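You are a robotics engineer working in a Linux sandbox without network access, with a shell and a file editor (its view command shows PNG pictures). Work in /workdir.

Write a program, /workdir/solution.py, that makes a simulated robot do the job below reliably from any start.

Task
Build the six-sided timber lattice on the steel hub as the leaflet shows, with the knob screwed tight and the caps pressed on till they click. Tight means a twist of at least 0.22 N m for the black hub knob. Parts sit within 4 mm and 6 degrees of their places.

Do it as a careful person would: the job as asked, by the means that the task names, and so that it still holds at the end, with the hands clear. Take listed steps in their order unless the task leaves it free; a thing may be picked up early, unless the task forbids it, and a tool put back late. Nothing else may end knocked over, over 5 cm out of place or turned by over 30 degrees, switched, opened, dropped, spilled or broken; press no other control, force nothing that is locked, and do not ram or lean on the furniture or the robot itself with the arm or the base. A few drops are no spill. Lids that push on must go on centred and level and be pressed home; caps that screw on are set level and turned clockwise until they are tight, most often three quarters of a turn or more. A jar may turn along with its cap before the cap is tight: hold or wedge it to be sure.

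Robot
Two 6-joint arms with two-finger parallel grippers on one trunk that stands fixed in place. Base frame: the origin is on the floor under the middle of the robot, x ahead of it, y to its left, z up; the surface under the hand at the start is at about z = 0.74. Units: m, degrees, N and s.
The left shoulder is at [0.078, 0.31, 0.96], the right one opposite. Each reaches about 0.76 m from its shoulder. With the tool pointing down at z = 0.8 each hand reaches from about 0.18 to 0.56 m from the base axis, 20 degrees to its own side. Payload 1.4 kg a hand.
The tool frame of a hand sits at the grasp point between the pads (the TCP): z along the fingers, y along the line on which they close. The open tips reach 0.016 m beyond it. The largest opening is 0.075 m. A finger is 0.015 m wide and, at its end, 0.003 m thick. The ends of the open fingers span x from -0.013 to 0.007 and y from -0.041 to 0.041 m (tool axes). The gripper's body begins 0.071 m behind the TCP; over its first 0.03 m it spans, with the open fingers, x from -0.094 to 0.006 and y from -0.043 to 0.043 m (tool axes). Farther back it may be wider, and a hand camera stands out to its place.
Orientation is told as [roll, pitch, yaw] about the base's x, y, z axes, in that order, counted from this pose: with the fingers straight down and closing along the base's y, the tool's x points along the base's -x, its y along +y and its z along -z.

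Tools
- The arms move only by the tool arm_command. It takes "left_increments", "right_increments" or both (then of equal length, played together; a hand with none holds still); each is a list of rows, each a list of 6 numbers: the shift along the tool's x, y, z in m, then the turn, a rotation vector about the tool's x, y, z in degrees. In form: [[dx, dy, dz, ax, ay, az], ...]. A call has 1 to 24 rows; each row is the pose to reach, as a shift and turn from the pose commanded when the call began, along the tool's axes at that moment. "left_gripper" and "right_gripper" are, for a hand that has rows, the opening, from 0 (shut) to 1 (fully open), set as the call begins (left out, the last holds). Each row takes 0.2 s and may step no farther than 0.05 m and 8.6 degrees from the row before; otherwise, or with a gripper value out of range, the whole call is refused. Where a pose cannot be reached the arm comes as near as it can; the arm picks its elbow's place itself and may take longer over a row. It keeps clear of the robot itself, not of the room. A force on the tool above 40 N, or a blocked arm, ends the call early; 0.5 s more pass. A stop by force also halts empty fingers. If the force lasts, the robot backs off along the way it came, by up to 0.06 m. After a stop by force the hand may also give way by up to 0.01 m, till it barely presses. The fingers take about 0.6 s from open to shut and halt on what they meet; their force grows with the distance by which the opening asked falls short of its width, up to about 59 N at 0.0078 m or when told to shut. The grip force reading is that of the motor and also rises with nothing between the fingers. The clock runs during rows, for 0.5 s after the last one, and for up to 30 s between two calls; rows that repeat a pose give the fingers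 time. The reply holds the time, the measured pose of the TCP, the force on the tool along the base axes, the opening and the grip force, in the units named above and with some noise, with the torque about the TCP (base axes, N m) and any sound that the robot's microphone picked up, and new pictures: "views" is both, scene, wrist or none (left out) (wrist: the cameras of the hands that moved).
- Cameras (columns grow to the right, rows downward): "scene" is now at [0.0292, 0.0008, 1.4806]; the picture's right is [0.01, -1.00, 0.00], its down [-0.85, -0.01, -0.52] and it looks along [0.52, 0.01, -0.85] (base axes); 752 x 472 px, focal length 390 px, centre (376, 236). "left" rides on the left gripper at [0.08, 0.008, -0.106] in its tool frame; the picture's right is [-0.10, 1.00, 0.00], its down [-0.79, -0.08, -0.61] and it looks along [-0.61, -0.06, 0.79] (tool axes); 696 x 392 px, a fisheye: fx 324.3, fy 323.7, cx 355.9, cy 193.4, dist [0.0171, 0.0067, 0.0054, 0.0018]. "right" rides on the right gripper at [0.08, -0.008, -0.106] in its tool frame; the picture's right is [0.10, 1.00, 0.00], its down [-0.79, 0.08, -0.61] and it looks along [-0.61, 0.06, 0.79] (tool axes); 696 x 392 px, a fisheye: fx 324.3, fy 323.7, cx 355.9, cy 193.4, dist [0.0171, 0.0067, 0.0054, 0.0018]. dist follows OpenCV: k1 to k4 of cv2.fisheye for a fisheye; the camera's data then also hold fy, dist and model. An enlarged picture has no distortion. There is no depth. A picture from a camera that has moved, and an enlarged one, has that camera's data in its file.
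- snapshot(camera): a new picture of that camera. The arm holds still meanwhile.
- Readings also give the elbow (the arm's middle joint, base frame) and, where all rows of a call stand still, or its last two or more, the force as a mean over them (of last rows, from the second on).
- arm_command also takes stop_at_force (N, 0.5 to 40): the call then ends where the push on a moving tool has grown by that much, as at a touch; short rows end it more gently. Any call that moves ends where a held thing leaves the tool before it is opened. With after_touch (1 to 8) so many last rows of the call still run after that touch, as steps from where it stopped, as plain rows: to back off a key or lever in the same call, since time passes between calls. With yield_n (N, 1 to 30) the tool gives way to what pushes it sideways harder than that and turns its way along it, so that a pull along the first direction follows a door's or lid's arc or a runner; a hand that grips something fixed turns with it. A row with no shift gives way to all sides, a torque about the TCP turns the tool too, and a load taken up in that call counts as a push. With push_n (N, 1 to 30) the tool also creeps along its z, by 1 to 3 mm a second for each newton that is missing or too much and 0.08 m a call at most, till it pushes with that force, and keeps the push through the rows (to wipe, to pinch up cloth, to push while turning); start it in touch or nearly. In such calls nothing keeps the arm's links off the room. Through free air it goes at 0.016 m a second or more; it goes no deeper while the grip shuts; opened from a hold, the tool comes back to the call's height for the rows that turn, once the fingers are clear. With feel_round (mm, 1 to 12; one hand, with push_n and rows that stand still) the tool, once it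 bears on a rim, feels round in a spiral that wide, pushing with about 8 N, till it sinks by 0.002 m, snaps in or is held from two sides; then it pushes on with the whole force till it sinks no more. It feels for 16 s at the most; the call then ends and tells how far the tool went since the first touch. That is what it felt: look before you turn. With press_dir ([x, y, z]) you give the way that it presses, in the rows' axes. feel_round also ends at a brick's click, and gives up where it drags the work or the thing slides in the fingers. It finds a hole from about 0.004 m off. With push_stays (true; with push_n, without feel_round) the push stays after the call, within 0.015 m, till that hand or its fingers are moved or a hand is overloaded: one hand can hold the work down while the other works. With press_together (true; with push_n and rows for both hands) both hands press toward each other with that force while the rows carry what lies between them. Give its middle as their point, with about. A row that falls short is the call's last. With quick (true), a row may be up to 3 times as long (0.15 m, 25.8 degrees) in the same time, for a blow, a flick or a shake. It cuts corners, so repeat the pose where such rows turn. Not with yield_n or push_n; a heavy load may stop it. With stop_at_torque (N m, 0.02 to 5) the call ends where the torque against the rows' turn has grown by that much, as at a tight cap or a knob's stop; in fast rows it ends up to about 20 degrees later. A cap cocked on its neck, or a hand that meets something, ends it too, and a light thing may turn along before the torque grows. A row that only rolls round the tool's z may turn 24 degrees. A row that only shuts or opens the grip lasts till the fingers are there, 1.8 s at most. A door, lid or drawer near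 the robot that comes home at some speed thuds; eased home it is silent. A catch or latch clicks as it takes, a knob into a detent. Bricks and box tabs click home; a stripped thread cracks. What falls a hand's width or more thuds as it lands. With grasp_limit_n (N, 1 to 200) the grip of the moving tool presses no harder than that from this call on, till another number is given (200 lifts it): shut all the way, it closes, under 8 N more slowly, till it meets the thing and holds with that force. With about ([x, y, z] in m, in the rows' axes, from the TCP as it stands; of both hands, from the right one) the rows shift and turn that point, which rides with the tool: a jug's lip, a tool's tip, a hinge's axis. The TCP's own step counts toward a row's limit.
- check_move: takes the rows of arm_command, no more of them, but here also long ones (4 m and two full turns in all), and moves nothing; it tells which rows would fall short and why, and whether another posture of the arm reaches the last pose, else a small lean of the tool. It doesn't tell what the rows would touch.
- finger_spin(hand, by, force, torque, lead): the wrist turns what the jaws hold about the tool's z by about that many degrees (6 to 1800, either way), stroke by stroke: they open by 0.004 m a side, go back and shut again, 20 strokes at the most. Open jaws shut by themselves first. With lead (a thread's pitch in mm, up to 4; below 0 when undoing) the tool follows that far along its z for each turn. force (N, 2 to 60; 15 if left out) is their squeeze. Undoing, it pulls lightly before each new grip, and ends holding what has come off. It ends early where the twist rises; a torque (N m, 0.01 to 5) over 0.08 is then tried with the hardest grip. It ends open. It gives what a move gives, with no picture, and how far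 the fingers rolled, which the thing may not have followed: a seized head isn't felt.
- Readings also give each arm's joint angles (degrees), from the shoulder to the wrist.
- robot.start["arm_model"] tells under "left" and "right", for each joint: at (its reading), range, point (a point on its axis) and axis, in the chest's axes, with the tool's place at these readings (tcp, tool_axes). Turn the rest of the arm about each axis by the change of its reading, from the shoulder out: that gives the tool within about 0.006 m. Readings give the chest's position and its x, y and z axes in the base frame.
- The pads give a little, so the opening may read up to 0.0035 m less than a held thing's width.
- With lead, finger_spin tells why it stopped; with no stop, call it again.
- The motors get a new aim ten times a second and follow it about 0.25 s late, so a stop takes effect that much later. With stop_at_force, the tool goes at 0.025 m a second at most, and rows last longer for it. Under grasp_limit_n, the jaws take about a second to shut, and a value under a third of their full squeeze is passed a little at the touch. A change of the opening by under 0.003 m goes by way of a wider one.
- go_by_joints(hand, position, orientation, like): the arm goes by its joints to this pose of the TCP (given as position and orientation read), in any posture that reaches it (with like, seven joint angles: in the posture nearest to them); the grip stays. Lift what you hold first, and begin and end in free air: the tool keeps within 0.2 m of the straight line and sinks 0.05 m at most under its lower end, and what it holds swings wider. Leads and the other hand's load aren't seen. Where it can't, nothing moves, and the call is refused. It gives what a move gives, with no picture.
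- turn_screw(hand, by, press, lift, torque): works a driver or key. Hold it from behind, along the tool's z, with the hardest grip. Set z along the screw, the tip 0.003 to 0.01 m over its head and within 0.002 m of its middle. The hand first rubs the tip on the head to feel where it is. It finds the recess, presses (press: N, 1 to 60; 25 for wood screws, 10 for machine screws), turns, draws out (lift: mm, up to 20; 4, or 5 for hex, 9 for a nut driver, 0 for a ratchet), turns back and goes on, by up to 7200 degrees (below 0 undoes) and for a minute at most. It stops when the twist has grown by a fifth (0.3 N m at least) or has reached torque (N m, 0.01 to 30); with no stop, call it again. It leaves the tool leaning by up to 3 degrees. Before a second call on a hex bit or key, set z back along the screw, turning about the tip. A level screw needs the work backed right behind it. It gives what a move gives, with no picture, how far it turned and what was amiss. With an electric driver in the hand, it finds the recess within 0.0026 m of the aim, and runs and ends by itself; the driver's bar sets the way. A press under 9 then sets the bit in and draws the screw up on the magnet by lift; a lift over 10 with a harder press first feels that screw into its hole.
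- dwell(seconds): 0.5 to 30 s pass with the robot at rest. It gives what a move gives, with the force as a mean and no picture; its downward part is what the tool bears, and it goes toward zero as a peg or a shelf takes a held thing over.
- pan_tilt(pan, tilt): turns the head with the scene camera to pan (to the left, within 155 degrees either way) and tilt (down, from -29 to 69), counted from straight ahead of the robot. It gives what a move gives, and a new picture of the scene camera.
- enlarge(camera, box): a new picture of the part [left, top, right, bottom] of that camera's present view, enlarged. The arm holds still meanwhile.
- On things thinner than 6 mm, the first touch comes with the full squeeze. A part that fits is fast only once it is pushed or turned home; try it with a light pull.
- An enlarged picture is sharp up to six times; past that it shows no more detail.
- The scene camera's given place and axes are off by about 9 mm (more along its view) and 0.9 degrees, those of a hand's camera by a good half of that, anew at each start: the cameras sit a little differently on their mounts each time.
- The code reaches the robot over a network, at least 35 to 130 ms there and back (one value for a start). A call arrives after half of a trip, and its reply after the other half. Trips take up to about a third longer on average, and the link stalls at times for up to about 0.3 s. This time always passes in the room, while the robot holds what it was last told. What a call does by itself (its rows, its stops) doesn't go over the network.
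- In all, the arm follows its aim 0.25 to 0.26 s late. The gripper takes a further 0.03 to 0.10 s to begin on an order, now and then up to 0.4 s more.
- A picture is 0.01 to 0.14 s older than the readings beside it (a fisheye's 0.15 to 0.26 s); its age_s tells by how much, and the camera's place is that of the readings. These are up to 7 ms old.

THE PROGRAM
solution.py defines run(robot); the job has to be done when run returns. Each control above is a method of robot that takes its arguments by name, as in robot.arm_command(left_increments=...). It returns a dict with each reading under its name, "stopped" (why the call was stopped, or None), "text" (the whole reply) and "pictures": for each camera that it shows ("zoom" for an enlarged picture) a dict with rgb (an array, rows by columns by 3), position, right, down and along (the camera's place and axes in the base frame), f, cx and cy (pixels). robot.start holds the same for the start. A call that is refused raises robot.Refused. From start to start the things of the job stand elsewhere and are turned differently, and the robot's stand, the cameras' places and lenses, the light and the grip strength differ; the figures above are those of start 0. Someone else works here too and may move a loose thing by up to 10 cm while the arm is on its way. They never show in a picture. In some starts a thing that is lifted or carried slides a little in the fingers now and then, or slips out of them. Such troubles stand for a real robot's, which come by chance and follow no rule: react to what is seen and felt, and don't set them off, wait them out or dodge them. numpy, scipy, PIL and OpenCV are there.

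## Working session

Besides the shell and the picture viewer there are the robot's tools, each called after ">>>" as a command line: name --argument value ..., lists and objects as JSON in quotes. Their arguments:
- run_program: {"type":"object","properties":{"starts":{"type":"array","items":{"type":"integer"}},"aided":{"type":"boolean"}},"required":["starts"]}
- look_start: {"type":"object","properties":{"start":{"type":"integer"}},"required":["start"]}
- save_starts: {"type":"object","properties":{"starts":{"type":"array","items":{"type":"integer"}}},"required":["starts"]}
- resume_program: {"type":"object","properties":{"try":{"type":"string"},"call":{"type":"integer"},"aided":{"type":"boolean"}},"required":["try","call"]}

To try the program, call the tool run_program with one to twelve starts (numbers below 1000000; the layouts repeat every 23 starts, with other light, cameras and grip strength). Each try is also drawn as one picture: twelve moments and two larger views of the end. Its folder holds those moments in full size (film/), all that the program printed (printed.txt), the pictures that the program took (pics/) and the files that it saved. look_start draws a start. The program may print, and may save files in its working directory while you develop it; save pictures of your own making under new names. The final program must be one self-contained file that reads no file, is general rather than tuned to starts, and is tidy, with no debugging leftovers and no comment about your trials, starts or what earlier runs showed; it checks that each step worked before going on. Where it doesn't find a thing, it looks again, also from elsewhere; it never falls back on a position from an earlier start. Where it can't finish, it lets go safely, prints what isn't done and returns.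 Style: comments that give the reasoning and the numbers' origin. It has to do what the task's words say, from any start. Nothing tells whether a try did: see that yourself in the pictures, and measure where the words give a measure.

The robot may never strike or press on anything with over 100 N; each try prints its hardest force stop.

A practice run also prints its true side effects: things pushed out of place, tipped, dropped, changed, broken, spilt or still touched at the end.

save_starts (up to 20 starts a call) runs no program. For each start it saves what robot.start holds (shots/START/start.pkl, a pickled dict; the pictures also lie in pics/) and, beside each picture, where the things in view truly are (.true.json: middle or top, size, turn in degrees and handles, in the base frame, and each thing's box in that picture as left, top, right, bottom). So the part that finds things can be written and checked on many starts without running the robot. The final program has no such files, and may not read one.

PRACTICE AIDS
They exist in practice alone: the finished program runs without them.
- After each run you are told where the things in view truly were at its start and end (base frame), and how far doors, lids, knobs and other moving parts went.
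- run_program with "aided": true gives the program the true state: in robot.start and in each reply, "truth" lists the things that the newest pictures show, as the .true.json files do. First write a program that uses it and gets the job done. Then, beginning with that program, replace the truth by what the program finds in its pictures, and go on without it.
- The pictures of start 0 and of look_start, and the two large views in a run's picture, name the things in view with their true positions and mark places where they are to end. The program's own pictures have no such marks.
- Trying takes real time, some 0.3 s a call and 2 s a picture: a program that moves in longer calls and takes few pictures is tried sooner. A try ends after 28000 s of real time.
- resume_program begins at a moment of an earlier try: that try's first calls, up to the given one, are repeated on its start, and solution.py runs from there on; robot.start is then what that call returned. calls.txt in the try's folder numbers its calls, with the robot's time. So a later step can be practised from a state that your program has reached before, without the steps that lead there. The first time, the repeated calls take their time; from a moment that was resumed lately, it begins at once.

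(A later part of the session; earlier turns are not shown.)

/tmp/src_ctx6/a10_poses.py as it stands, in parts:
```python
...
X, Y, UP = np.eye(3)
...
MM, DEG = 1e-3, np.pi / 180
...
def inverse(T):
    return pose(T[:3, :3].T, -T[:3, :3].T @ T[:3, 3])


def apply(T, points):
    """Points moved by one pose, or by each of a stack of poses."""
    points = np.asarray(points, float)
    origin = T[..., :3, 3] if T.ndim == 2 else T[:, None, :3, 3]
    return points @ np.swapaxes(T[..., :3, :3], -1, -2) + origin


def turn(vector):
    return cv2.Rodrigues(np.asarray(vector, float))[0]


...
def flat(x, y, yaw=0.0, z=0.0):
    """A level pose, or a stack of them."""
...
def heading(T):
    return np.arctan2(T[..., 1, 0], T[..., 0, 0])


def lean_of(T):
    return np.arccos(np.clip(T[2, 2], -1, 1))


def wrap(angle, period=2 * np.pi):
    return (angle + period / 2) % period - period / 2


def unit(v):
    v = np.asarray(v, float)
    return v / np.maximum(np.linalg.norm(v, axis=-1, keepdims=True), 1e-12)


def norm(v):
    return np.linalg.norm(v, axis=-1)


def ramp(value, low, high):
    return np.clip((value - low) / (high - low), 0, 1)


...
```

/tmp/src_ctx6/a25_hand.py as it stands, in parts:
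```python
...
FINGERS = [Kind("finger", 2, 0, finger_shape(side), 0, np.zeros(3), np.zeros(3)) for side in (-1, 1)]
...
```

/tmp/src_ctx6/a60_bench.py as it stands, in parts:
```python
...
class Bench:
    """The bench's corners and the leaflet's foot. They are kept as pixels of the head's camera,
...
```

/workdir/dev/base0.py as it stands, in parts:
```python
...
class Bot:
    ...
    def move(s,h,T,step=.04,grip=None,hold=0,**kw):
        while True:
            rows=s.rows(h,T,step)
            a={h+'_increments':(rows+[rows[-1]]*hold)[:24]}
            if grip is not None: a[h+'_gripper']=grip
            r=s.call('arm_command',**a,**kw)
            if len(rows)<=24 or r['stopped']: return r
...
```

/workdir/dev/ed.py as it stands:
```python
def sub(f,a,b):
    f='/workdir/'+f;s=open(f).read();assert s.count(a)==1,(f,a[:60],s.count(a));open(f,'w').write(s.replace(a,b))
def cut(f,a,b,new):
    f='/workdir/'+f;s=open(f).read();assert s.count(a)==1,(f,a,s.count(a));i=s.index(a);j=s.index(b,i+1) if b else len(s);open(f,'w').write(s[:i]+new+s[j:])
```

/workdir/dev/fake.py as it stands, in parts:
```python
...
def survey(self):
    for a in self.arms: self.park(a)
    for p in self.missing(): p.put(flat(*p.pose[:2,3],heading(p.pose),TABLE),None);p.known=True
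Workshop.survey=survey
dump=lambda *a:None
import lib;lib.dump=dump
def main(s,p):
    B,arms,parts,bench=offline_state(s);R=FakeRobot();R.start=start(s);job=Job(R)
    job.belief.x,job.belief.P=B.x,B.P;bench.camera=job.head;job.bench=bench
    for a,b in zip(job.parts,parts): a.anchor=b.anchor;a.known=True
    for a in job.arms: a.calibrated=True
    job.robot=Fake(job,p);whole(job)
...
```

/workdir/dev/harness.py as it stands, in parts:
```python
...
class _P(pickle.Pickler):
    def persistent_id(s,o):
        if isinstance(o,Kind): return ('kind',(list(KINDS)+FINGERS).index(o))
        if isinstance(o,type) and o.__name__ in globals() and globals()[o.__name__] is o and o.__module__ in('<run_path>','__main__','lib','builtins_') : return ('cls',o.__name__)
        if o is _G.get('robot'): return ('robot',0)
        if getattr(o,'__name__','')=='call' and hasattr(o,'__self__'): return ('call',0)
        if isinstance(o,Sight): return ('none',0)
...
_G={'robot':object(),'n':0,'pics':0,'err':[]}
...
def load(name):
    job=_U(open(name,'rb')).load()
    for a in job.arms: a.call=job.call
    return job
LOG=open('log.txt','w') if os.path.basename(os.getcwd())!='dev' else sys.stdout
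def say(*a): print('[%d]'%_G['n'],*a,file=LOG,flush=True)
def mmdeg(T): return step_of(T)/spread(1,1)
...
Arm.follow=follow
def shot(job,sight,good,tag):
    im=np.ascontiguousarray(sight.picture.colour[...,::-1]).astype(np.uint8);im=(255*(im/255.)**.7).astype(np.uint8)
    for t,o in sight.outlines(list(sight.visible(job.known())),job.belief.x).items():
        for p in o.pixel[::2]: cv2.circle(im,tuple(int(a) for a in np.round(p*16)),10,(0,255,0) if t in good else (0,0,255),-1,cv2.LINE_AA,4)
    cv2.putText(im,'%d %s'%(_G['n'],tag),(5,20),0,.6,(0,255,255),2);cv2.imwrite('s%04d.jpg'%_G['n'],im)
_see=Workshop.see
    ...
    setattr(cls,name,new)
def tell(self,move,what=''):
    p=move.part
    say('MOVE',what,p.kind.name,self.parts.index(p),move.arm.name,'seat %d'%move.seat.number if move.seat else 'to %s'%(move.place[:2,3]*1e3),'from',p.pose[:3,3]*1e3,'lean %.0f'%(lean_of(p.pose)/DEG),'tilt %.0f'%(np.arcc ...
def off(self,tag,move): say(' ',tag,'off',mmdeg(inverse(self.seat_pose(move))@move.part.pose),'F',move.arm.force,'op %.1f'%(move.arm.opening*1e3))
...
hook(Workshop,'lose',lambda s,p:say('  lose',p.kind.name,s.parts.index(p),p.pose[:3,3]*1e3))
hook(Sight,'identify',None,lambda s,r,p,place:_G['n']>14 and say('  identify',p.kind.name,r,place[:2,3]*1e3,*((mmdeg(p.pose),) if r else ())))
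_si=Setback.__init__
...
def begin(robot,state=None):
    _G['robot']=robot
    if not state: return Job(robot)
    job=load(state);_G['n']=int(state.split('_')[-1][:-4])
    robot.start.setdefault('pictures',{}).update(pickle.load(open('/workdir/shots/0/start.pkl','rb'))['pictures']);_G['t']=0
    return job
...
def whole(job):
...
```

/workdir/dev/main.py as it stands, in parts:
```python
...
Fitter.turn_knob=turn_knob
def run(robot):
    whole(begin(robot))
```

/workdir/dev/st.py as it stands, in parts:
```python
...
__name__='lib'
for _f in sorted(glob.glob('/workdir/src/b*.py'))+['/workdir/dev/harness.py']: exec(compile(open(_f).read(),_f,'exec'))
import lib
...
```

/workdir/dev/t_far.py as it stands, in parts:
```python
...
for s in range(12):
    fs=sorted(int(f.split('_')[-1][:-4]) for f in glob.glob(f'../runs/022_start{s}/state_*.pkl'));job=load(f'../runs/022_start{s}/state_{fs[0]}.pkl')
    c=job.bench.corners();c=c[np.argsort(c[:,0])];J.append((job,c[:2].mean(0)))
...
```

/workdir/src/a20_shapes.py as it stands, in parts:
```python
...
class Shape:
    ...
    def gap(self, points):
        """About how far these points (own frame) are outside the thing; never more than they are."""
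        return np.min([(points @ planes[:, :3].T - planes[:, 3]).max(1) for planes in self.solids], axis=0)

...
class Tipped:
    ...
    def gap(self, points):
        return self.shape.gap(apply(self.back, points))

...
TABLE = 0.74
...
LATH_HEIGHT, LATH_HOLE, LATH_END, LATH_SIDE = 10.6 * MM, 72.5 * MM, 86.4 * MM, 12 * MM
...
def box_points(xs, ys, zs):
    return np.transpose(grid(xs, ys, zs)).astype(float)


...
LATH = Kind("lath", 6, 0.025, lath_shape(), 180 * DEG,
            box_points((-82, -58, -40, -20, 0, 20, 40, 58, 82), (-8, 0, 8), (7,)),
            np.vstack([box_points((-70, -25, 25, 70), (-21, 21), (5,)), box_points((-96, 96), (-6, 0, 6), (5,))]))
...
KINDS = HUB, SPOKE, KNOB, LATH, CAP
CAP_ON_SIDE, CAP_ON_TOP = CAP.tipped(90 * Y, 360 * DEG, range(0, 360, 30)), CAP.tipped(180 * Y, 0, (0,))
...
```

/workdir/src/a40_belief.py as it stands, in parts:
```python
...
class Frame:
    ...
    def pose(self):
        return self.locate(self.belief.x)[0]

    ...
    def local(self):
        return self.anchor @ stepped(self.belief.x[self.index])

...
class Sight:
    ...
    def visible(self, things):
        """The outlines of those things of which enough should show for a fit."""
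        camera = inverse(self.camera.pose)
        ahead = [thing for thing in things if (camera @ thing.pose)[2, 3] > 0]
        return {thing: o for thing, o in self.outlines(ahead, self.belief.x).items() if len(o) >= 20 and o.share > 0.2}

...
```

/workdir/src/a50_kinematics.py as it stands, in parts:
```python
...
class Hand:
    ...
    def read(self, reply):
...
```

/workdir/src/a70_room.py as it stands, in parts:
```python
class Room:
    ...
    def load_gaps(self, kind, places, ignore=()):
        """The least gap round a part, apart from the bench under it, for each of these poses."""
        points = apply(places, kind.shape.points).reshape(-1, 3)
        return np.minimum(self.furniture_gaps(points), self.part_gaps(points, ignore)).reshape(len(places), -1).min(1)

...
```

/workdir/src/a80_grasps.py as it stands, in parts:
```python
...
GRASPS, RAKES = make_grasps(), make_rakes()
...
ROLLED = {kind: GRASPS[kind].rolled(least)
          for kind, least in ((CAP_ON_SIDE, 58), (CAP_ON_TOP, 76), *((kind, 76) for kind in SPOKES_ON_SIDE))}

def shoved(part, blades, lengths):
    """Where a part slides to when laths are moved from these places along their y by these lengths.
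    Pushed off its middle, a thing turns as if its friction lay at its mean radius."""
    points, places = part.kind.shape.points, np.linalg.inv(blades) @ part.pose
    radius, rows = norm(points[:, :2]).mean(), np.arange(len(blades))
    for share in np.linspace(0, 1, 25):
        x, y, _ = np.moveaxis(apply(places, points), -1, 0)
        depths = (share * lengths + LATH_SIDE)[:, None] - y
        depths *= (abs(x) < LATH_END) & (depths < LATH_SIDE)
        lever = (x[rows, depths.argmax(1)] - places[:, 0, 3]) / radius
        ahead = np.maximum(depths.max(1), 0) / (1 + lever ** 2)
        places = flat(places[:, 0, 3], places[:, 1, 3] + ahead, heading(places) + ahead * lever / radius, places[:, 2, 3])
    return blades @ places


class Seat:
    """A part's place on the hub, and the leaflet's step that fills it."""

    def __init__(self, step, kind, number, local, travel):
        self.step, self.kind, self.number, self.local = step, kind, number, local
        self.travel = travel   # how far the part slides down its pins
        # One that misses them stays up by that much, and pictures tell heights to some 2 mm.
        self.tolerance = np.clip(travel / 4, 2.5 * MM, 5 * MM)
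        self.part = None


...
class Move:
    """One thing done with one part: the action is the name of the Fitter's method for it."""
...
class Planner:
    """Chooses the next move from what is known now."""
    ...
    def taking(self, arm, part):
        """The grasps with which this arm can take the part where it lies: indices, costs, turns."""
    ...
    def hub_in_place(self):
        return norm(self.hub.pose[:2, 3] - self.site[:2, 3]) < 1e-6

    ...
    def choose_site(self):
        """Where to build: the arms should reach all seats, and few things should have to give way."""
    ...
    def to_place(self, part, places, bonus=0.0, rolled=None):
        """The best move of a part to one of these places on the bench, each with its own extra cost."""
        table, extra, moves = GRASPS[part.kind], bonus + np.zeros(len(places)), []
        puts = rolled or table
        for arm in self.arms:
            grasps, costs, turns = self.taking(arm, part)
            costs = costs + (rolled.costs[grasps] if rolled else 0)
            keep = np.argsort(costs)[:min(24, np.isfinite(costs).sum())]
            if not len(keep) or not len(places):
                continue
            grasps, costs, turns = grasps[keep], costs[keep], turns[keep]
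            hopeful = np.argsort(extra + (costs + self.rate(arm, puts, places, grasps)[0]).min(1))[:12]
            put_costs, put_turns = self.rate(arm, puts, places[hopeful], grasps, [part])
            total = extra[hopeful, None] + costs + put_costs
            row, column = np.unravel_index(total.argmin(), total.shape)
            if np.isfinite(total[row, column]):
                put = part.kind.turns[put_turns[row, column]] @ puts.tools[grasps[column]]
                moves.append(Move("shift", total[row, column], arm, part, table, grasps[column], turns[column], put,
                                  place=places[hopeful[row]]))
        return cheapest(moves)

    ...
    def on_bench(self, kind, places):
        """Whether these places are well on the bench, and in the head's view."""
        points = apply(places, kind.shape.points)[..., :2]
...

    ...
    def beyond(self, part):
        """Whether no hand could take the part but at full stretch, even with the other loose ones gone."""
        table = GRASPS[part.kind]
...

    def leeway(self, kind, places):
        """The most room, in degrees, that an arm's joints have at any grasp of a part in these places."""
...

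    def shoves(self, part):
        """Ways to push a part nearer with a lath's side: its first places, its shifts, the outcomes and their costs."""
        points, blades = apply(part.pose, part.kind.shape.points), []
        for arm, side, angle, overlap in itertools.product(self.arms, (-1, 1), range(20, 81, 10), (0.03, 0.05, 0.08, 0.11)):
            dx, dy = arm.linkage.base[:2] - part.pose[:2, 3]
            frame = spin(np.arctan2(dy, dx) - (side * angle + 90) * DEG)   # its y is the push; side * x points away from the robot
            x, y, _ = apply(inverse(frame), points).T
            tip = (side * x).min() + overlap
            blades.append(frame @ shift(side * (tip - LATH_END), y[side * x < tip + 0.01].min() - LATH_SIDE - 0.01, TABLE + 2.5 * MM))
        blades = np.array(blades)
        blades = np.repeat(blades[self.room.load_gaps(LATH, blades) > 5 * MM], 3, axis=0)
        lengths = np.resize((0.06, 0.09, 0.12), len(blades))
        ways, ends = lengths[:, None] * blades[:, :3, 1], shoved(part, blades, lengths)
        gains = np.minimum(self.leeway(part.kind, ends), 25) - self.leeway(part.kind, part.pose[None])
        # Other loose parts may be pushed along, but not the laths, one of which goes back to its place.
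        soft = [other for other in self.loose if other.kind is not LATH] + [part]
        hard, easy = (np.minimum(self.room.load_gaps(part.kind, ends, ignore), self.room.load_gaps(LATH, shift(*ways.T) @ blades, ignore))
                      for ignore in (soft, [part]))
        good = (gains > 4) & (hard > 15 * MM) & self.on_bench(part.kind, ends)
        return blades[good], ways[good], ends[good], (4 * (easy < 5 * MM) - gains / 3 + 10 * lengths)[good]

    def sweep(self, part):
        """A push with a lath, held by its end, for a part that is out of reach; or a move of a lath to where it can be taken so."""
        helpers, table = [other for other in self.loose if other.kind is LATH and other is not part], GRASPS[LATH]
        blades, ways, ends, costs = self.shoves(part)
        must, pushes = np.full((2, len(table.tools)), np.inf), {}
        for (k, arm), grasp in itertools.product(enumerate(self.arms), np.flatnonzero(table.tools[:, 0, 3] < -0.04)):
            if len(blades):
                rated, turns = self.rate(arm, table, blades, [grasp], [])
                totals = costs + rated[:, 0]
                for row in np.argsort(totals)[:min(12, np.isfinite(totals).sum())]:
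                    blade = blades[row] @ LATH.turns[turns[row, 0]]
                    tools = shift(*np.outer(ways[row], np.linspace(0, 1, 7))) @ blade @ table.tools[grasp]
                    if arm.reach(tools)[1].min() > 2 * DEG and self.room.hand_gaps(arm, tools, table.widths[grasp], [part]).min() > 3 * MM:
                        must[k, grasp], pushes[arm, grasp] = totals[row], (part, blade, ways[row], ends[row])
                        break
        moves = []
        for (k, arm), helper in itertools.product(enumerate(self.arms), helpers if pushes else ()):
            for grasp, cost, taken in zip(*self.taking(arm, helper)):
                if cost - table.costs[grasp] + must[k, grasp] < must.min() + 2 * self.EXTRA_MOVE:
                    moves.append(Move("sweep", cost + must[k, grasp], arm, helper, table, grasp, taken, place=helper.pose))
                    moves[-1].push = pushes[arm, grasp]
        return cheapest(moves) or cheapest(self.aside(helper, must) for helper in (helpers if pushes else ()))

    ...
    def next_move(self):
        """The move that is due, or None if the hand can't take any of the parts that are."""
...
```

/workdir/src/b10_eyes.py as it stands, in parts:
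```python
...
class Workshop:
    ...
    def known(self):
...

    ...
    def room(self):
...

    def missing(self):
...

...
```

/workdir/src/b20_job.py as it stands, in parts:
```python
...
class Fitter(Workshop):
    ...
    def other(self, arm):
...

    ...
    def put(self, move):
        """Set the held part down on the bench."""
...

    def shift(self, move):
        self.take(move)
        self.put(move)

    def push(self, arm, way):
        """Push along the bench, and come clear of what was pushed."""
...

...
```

```bash
cd /workdir; cat > /tmp/e5.py <<'E'
from ed import *
sub('src/a80_grasps.py','Move("shift",','Move("carry",')
sub('src/b20_job.py','def shift(self, move):','def carry(self, move):')
f='dev/harness.py'
s=open('/workdir/'+f).read().replace('(list(KINDS)+FINGERS)','(list(KINDS)+FINGERS+list(ROLLED))');open('/workdir/'+f,'w').write(s)
sub(f,'''    return job
LOG''','''    if not hasattr(job,'random'):
        job.random=np.random.default_rng(0)
        for c,n,h in [(job.head,'scene',job.head_hues)]+[(a.camera,a.name,a.bench) for a in job.arms]: c.__class__=Camera;c.name=n;c.hues=h
        for p in job.parts: p.strayed=False
        for q in job.seats: q.tolerance=np.clip(q.travel/4,2.5*MM,5*MM)
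    return job
LOG''')
sub(f,'''say('MOVE',what,p.kind.name,self.parts.index(p),move.arm.name,'seat %d'%move.seat.number if move.seat else 'to %s'%(move.place[:2,3]*1e3)''',
'''say('MOVE',move.action,kname(p),self.parts.index(p),move.arm.name,'seat %d'%move.seat.number if move.seat else 'to %s'%(move.place[:2,3]*1e3),*(('push',move.push[0].kind.name,move.push[0].pose[:2,3]*1e3,'->',move.push[3][:2,3]*1e3) if move.push else ())''')
sub(f,'''def tell(self''','''def kname(p): return p.kind.name+('' if p.kind.upright is p.kind else '~%d'%p.kind.upright.lies.index(p.kind))
def tell(self''')
sub(f,'''say('  identify',p.kind.name,r,place[:2,3]*1e3,*((mmdeg(p.pose),) if r else ())))''','''_ident(s,r,p,place))
def _ident(s,r,p,place):
    say('  identify',s.camera.name,kname(p),r,place[:3,3]*1e3,*((mmdeg(p.pose),) if r else ()))
    s.things=s.things+[p]*r;shot(None,s,[p],'id',s.things)''')
sub(f,'''def shot(job,sight,good,tag):''','''def shot(job,sight,good,tag,things=None):''')
sub(f,'''sight.visible(job.known())''','''sight.visible(job.known() if job else things)''')
sub(f,'''cv2.imwrite('s%04d.jpg'%_G['n'],im)''','''cv2.imwrite('s%04d%s.jpg'%(_G['n'],'' if job else 'i'),im)''')
open('/workdir/dev/main.py','w').write('''def run(robot):
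    whole(begin(robot))
''')
sub('dev/fake.py','''    for p in self.missing(): p.put(flat(*p.pose[:2,3],heading(p.pose),TABLE),None);p.known=True
''','''    for p in self.missing(): p.put(flat(*p.pose[:2,3],heading(p.pose),TABLE),None);p.known=True
    return []
''')
E
PYTHONPATH=$PYTHONPATH:dev python3 /tmp/e5.py; cd dev; cat > t_plan.py <<'E'
from st import *
def first(s):
    fs=sorted(int(f.split('_')[-1][:-4]) for f in glob.glob(f'../runs/022_start{s}/state_*.pkl'));job=load(f'../runs/022_start{s}/state_{fs[0]}.pkl')
    c=job.bench.corners();c=c[np.argsort(c[:,0])];return job,c[:2].mean(0)
class Moved:
    def __init__(s,b,d): s.b,s.d=b,d
    def corners(s): return s.b.corners()+s.d
    def eye(s): return s.b.eye()
    def inside(s,p): return s.b.inside(p-s.d)
    def behind_leaflet(s,p): return s.b.behind_leaflet(p-s.d)
    in_view=Bench.in_view
def combo(i,k):
    job,f0=first(i);f1=first(k)[1];d=f1-f0
    for p in job.parts: p.put(shift(*d)@p.pose,None)
    job.bench=Moved(job.bench,d);return job
def play(job,tag,only_far=False,rng=np.random.default_rng(0)):
    t0=time.time();arms,parts,bench,seats,hub=job.arms,job.parts,job.bench,job.seats,job.hub
    site=job.site if job.site is not None else Planner(arms,bench,parts,seats).choose_site();log=[];t1=time.time();worst=0
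    for n in range(70):
        if all(q.part for q in seats): break
        t2=time.time();pl=Planner(arms,bench,parts,seats,site)
        if only_far and not any(map(pl.beyond,pl.loose)): log.append('near');break
        m=pl.next_move();worst=max(worst,time.time()-t2)
        if m is None:
            kind=[q for q in seats if not q.part][0].kind
            bad=[q for q in pl.loose if q.kind.upright is kind] if pl.hub_in_place() else [hub]
            q=bad[0];a=min(arms,key=lambda a:norm(a.linkage.base[:2]-q.pose[:2,3]));d=q.pose[:2,3]-a.linkage.base[:2]
            log.append('!!%s r%.2f a%d n%s'%(q.kind.name,norm(d),wrap(heading(q.pose)-np.arctan2(d[1],d[0]))/DEG,[len(pl.taking(a,q)[0]) for a in arms]));break
        tilt=np.arccos(np.clip(-m.grasp[2,2],-1,1))/DEG
        log.append('%s%s%s%d%s'%(m.part.kind.name[0],m.arm.name[0].upper(),dict(mount='',carry='>',rake='~',sweep='SW',drag='DR')[m.action],round(m.cost),'/%d'%round(tilt) if tilt>30 else ''))
        if m.action=='mount': m.seat.part,m.part.seat=m.part,m.seat;m.part.put(m.seat.local@m.turn,hub)
        elif m.action=='sweep':
            q=m.push[0];r=lambda T:min(norm(a.linkage.base[:2]-T[:2,3]) for a in arms)*1e3
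            log[-1]+='(%s%d>%d)'%(q.kind.name[0],r(q.pose),r(m.push[3]));q.put(m.push[3]@flat(*rng.normal(size=3)*(.005,.005,.1)),None)
        elif m.action=='drag': hub.put(shift(*(m.place-m.part.pose)[:2,3])@hub.pose,None);site=hub.pose
        else:
            T=m.place@m.turn
            if lean_of(T)>.2:
                U=T@m.part.kind.tipping;m.part.kind=m.part.kind.upright if lean_of(U)<.8 else CAP_ON_SIDE;T=flat(*T[:2,3],heading(T) if m.part.kind is not CAP_ON_SIDE else np.arctan2(U[1,2],U[0,2]),TABLE);log[-1]+='roll'
            m.part.put(T,None)
        if m.part is hub: site=hub.pose
    print(tag,np.round(site[:2,3]*100).astype(int),len(log),'t%.0f+%.0f/%.0f'%(t1-t0,time.time()-t1,worst),*log,flush=True)
if sys.argv[1]=='far':
    for i in range(12):
        for k in range(12):
            job=combo(i,k);pl=Planner(job.arms,job.bench,job.parts,job.seats);far=[p for p in pl.loose if pl.beyond(p)]
            if far: print('%d,%d'%(i,k),' '.join('%s%d'%(p.kind.name[0],min(norm(a.linkage.base[:2]-p.pose[:2,3]) for a in job.arms)*1e3) for p in far),end=' | ')
        print()
elif sys.argv[1]!='none':
    for a in sys.argv[2:]: play(combo(*map(int,a.split(','))),a,sys.argv[1]=='f')
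E
time python3 t_plan.py far
```

```text
0,0 s765 | 0,4 s773 c690 c680 | 0,7 c679 | 

2,0 s791 | 2,4 s797 | 2,5 s726 | 2,7 s751 | 2,8 s745 | 2,9 s757 | 2,10 s732 | 

4,0 l559 l614 | 4,4 l525 | 4,9 l580 | 
5,0 l613 | 5,4 l627 | 
6,0 l616 l713 | 6,1 l525 l612 | 6,2 l615 | 6,3 l531 l618 | 6,4 l622 l716 | 6,5 l642 | 6,6 l527 l614 | 6,7 l584 l667 | 6,8 l570 l667 | 6,9 l682 | 6,10 l557 l651 | 6,11 l613 | 
7,0 l559 | 7,4 l558 | 
8,0 l717 | 8,1 l616 | 8,3 l622 | 8,4 l720 | 8,5 l647 | 8,6 l618 | 8,7 l672 | 8,8 l671 | 8,9 l685 | 8,10 l654 | 8,11 l617 | 
9,0 s739 l622 l617 | 9,4 s767 l665 l626 l546 | 9,5 s742 | 9,7 s755 l599 l592 | 9,8 s696 l581 l571 | 9,9 s697 l574 l584 | 9,10 s704 l561 | 
10,0 l672 l571 | 10,1 l569 | 10,3 l576 | 10,4 s726 l673 l607 c681 | 10,5 s700 | 10,6 l571 | 10,7 s712 l625 | 10,10 l608 | 
11,0 l555 l620 l683 c739 c698 | 11,1 l577 | 11,2 l584 | 11,3 l583 | 11,4 l554 l625 l683 c752 c702 | 11,5 l564 l606 c699 | 11,6 l579 | 11,7 l585 l632 c719 | 11,8 l575 l637 c694 | 11,9 l589 l654 c703 | 11,10 l560 l618 c688 | 11,11 l523 l580 | 
real	0m19.996s
user	0m19.766s
sys	0m0.441s
```

```bash
cd /workdir/dev; export OMP_NUM_THREADS=1 OPENBLAS_NUM_THREADS=1; (timeout 560 python3 t_plan.py f 0,0 0,4 2,0 2,4 2,5 2,9 4,0 4,9 5,4 6,0 6,4 6,9 > /tmp/a.txt 2>&1 &) ; timeout 560 python3 t_plan.py f 8,0 8,4 8,8 9,0 9,4 9,7 10,0 10,4 11,0 11,4 11,7 > /tmp/b.txt 2>&1; sleep 5; cat /tmp/a.txt /tmp/b.txt
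```

```text
0,0 [42  2] 8 t4+12/2 sL>7 hR>0 sL1 sL1 sL0 sL1 sL10/36 !!spoke r0.77 a-138 n[0, 0]
0,4 [43 12] 11 t4+23/4 sL>5 hL>0 lLSW-1/46(c690>661) lLSW-4/36(c680>648) sL1 sL1 sL0 sL1 sL>7/46 sL0 !!spoke r0.77 a-146 n[0, 0]
2,0 [42 12] 13 t4+32/5 sL>3 sR>6 cL>1 cL>2 cL>1 cR>1 hR>2/36 sL0 sL0 sL1 sL2/36 sR2 !!spoke r0.79 a113 n[0, 0]
2,4 [43  2] 12 t4+23/4 lR>5 lR>9 lR>6 cL>1 cR>1 hL>2/36 sL1 sL1 sL1 sL1 sL2/36 !!spoke r0.80 a105 n[0, 0]
2,5 [37  2] 12 t4+19/3 lR>2 lL>2 lL>4 lR>4 lL>4 hL>0 sL0 sL1 sL1 sL2 sL2/36 !!spoke r0.73 a89 n[0, 0]
2,9 [38 10] 8 t4+24/8 sR>4 cL>1 cR>1 cL>1 hR>1 lR>5 lLSW-5/46(s757>746) near
4,0 [42  6] 6 t4+7/4 lR>3 cR>1 hR>1 lR~3/36 lR~4/36 near
4,9 [38  2] 5 t4+7/5 lR>2 cL>1 hR>0 lR~3/36 near
5,4 [43  4] 6 t4+6/1 sL>3 sR>6/36 lR>6 lR>5 lL~2/46 near
6,0 [42  2] 18 t4+37/5 cL>1 cL>1 cL>1 hR>0 lR~3/36 sL0 sL1 sL1 sL>5/46 sL0 sL>6/46 sL1 sL>7/36 sL0 kR>4/36 lRSW-4/46(l713>700) lRSW-21/46(l699>698) near
6,4 [43  4] 8 t4+11/4 sL>3 cL>1 cL>1 hL>1 lR~3/46 lR~6 lRSW-32/46(l716>699) near
6,9 [38 -4] 19 t4+29/4 cL>1 cL>1 cL>1 hR>0 sR0 sL0 sR3/36 sL1 sL4/36 sL4/36 kR>2 kR0 lR0 lR0 lR2 lR0 lR>11/46 lRSW-33/46(l682>656) near
8,0 [41  8] 5 t4+7/4 sR>3 cL>1 hL>1 lRSW-19/36(l717>706) near
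8,4 [43  2] 5 t4+3/1 lR>7 lR>5 hL>0 lRSW-24/46(l720>709) near
8,8 [37 10] 6 t4+8/4 sL>6 sR>3 cL>1 hL>0 lR~5/46 near
9,0 [42 -2] 11 t4+22/8 lR>3 cL>1 cR>1 hR>0 lR>2 lLSW-5/46(s739>732) sL~12/54 lR~2/36 lR~4/36 lR~6/36 near
9,4 [43  4] 18 t4+35/4 lR>3 cL>1 cL>1 hR>0 lLSW11/46(s767>760) lR~3/46 lR>15/46 lR~4/46 lR~6/36 lR~6 sL1 sR2/36 sL4/36 sL1 sL1 lLSW5/46(s756>747) lLSW-11/46(s736>714) near
9,7 [37  8] 14 t4+23/3 lL>2 lR>1 hL>0 lLSW6/46(s755>745) lL~4/36 lR~3/36 sL0 sL0 sL0 sL1 sL1 lLSW8/46(s750>730) sL~12/54 near
10,0 [41  2] 8 t4+11/4 lL>3 lR>2 cL>1 cL>1 hL>1/36 lR~9/46 lR~1/36 near
10,4 [43  4] 25 t4+46/5 lR>5 lR~4/46 lL>13/36 lR>5 cL>1 cL>1 hL>1 lLSW7/36(s726>723) lRSW-20/36(l673>666) sL1 sL1 sL1 sL1 lLSW1/46(s723>708) sL>9/46 sL1 sL>12/60 sL1 kR>6/46 kL0 lR0 lR0 lL1 lLSW-4/36(c681>644) near
11,0 [42  2] 19 t4+39/6 lR>5 cR>1 hR>2/36 lR~3 lR~3/46 lR~6 lRSW-30/46(l683>659) lR>5 lLSW10/46(c739>724) sL0 sL1 sL1 sL1 sL2/36 lLSW4/46(c731>721) lLSW3/46(c729>699) lLSW-8/46(c702>649) lLSW-9/46(c698>650) near
11,4 [43  2] 19 t4+31/4 lR>5 lR>5 cL>1 hR>2/46 lR~5/36 lR~3/46 lR~7/36 lRSW-29/46(l683>665) sL0 sL1 lLSW6/46(c702>679) sL1 sL1 sL2/36 lLSW6/46(c752>722) lLSW2/46(c720>672) lLSW1/46(c669>621) lLSW1/46(c684>668) near
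11,7 [37 -6] 31 t4+48/8 kR>1 lR>2 lR>4 lR>3 hL>2/36 lR~1/36 lR>4 lR~5/46 lR~7/36 sL1 sL1 sL1 sL1 lR>2 lLSW3/46(c719>704) sL2 sL4 kR0 lR0 lR0 lR2/36 lL0 lR1 lR9 cL1 cL1 cL2 cL3/36 cL>8/46 cR1 !!cap r0.71 a3 n[0, 0]
```

```bash
cd /workdir; cat > /tmp/e6.py <<'E'
from ed import *
f='src/a80_grasps.py'
cut(f,'''def shoved(part''','''class Seat:''','''def shoved(part, starts, lengths):
    """Where a part slides to when a lath's end is drawn from these places along their y by these
    lengths. Pushed off its middle, a thing turns as if its friction lay at its mean radius."""
    shape, places = part.kind.shape, np.linalg.inv(starts) @ part.pose
    radius, rows = norm(shape.points[:, :2]).mean(), np.arange(len(starts))
    face = box_points(np.linspace(-LATH_SIDE, LATH_SIDE, 5), [0], (4 * MM, 12 * MM))
    for share in np.linspace(0, 1, 70):
        points = (face + share * lengths[:, None, None] * Y - places[:, None, :3, 3]) @ places[:, :3, :3]
        deepest = points[rows, shape.gap(points.reshape(-1, 3)).reshape(len(rows), -1).argmin(1)]
        gaps = shape.gap(deepest)
        x, y = unit(np.transpose([gaps - shape.gap(deepest + 0.1 * MM * axis) for axis in (X, Y)])).T
        lever = (deepest[:, 0] * y - deepest[:, 1] * x) / radius
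        ahead = np.maximum(-gaps, 0) / (1 + lever ** 2)
        places = places @ flat(ahead * x, ahead * y, ahead * lever / radius)
    return starts @ places


''')
cut(f,'''    def shoves(self''','''        must, pushes =''','''    def shoves(self, part):
        """Ways to draw a part nearer with a hanging lath: its first places, its shifts, the outcomes and their costs."""
        points, starts, blades = apply(part.pose, part.kind.shape.points), [], []
        for arm, angle, lean in itertools.product(self.arms, np.arange(-45, 46, 15) * DEG, np.arange(10, 41, 10) * DEG):
            dx, dy = arm.linkage.base[:2] - part.pose[:2, 3]
            frame = flat(0, 0, np.arctan2(dy, dx) + angle - 90 * DEG, TABLE)   # its y is the way of the pull
            x, y, z = apply(inverse(frame), points).T
            # The lath's end stands on the bench, and its top leans over the part.
            hanging = pose(turn(-lean * X) @ np.c_[UP, X, Y]) @ shift(LATH_END, 0, -LATH_HEIGHT)
            for offset in np.unique(np.linspace(0.5, -0.5, 7) * max(np.ptp(x) - 0.04, 0)) + (x.min() + x.max()) / 2:
                starts.append(frame @ shift(offset, (y - z * np.tan(lean))[abs(x - offset) < LATH_SIDE + 0.01].min() - 0.012))
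                blades.append(starts[-1] @ hanging)
        starts, blades = np.array(starts), np.array(blades)
        # With the lath, no hand reaches farther than 0.87 m from the arm's foot.
        near = np.min([norm(starts[:, :2, 3] - arm.linkage.base[:2]) for arm in self.arms], 0) < 0.87
        free = np.repeat(np.flatnonzero(near & (self.room.load_gaps(LATH, blades) > 5 * MM)), 3)
        if not len(free):
            return [[]] * 4
        starts, blades, lengths = starts[free], blades[free], np.resize((0.08, 0.13, 0.18), len(free))
        ways, ends = lengths[:, None] * starts[:, :3, 1], shoved(part, starts, lengths)
        gains = np.minimum(self.leeway(part.kind, ends), 40) - self.leeway(part.kind, part.pose[None])
        # Other loose parts may be pushed along, but not the laths, one of which goes back to its place.
        soft = [other for other in self.loose if other.kind is not LATH] + [part]
        hard, easy = (np.min([self.room.load_gaps(part.kind, shift(*(-back * ways.T)) @ ends, ignore) for back in (0, 0.25)], 0)
                      for ignore in (soft, [part]))
        good = (gains > 4) & (hard > 15 * MM) & self.on_bench(part.kind, ends)
        return blades[good], ways[good], ends[good], (4 * ramp(easy, 0.02, 0) - gains / 4 + 10 * lengths)[good]

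    def sweep(self, part):
        """A pull with a lath, held by its end, for a part that is out of reach; or a move of a lath to where it can be taken so."""
        helpers, table = [other for other in self.loose if other.kind is LATH and other is not part], GRASPS[LATH]
        blades, ways, ends, costs = self.shoves(part)
''')
sub(f,'np.flatnonzero(table.tools[:, 0, 3] < -0.04)','np.flatnonzero(table.tools[:, 0, 3] > 0.055)')
sub(f,'''                    tools = shift(*np.outer(ways[row], np.linspace(0, 1, 7)))''','''                    tools = shift(*np.outer(ways[row], np.linspace(0, 1, 9)))''')
E
PYTHONPATH=$PYTHONPATH:dev python3 /tmp/e6.py; cd dev; export OMP_NUM_THREADS=1 OPENBLAS_NUM_THREADS=1; (timeout 560 python3 t_plan.py f 0,0 0,4 2,0 2,4 2,5 2,9 6,0 6,4 6,9 > /tmp/a.txt 2>&1 &) ; timeout 560 python3 t_plan.py f 8,0 8,4 9,0 9,4 9,7 10,4 11,0 11,4 11,7 > /tmp/b.txt 2>&1; sleep 5; cat /tmp/a.txt /tmp/b.txt
```

```text
0,0 [42  2] 6 t3+22/8 sL>7 hR>0 lR>55 lL>16/36 lLSW-2(s765>753) near
0,4 [43 12] 6 t3+9/4 sL>5 hL>0 lLSW2(s773>748) lLSW-5(c690>577) lLSW-2(c680>617) near
2,0 [42 12] 10 t3+27/9 sL>3 sR>6 cL>1 cL>2 cL>1 cR>1 hR>2/36 lR>33 lLSW3(s791>653) near
2,4 [43  2] 10 t2+24/8 lR>5 lR>9 lR>6 cL>1 cR>1 hL>2/36 lL>12/46 lLSW2(s797>771) lLSW-2(s775>762) near
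2,5 [37  2] 8 t4+10/4 lR>2 lL>2 lL>4 lR>4 lL>4 hL>0 lLSW-11(s726>682) near
2,9 [38 10] 8 t3+26/10 sR>4 cL>1 cR>1 cL>1 hR>1 lL>19/36 lLSW-7(s757>614) near
6,0 [42  2] 7 t3+12/3 cL>1 cL>1 cL>1 hR>0 lR~3/36 lRSW-32(l713>667) near
6,4 [43  4] 8 t3+11/3 sL>3 cL>1 cL>1 hL>1 lR~3/46 lR~6 lRSW-30(l716>659) near
6,9 [38 -4] 7 t3+12/4 cL>1 cL>1 cL>1 hR>0 lRSW-10(l682>642) lR~8/46 near
8,0 [41  8] 5 t4+8/3 sR>3 cL>1 hL>1 lRSW-17(l717>694) near
8,4 [43  2] 5 t2+5/3 lR>7 lR>5 hL>0 lRSW-22(l720>692) near
```

```bash
cd /workdir; ls; wc -l src/*; ls dev; ls runs | tail -5; ps aux | grep python | head
```

```text
dev
pics
runs
shots
solution.py
src
start0
    11 src/a00_head.py
   111 src/a10_poses.py
   283 src/a20_shapes.py
    50 src/a25_hand.py
   195 src/a30_pictures.py
   384 src/a40_belief.py
   156 src/a50_kinematics.py
    76 src/a60_bench.py
    61 src/a70_room.py
   487 src/a80_grasps.py
   155 src/a90_arm.py
   223 src/b10_eyes.py
   328 src/b20_job.py
   134 src/b30_job.py
  2654 total
ba.py
ba0.pkl
ba1.pkl
ba2.pkl
ba2.py
base0.py
e1.py
e2.py
e3.py
e4.py
e5.py
e6.py
ed.py
em.py
ev.py
fake.py
fing.pkl
harness.py
lib.py
m1.py
main.py
mk.sh
mk_off.py
mont.py
names.py
off.pkl
off.py
p00_head.py
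p10_geom.py
p12_view.py
p14_arm.py
rp.py
shapes_fit.py
st.py
t1.py
t9.py
t_body.py
t_cal.py
t_far.py
t_fing.py
t_fing2.py
t_knob.py
t_plan.py
t_surv.py
t_tone.py
022_start6
022_start7
022_start8
022_start9
023_start10
agent     7614  0.0  0.0   4320  2616 ?        S    01:40   0:00 grep python
```

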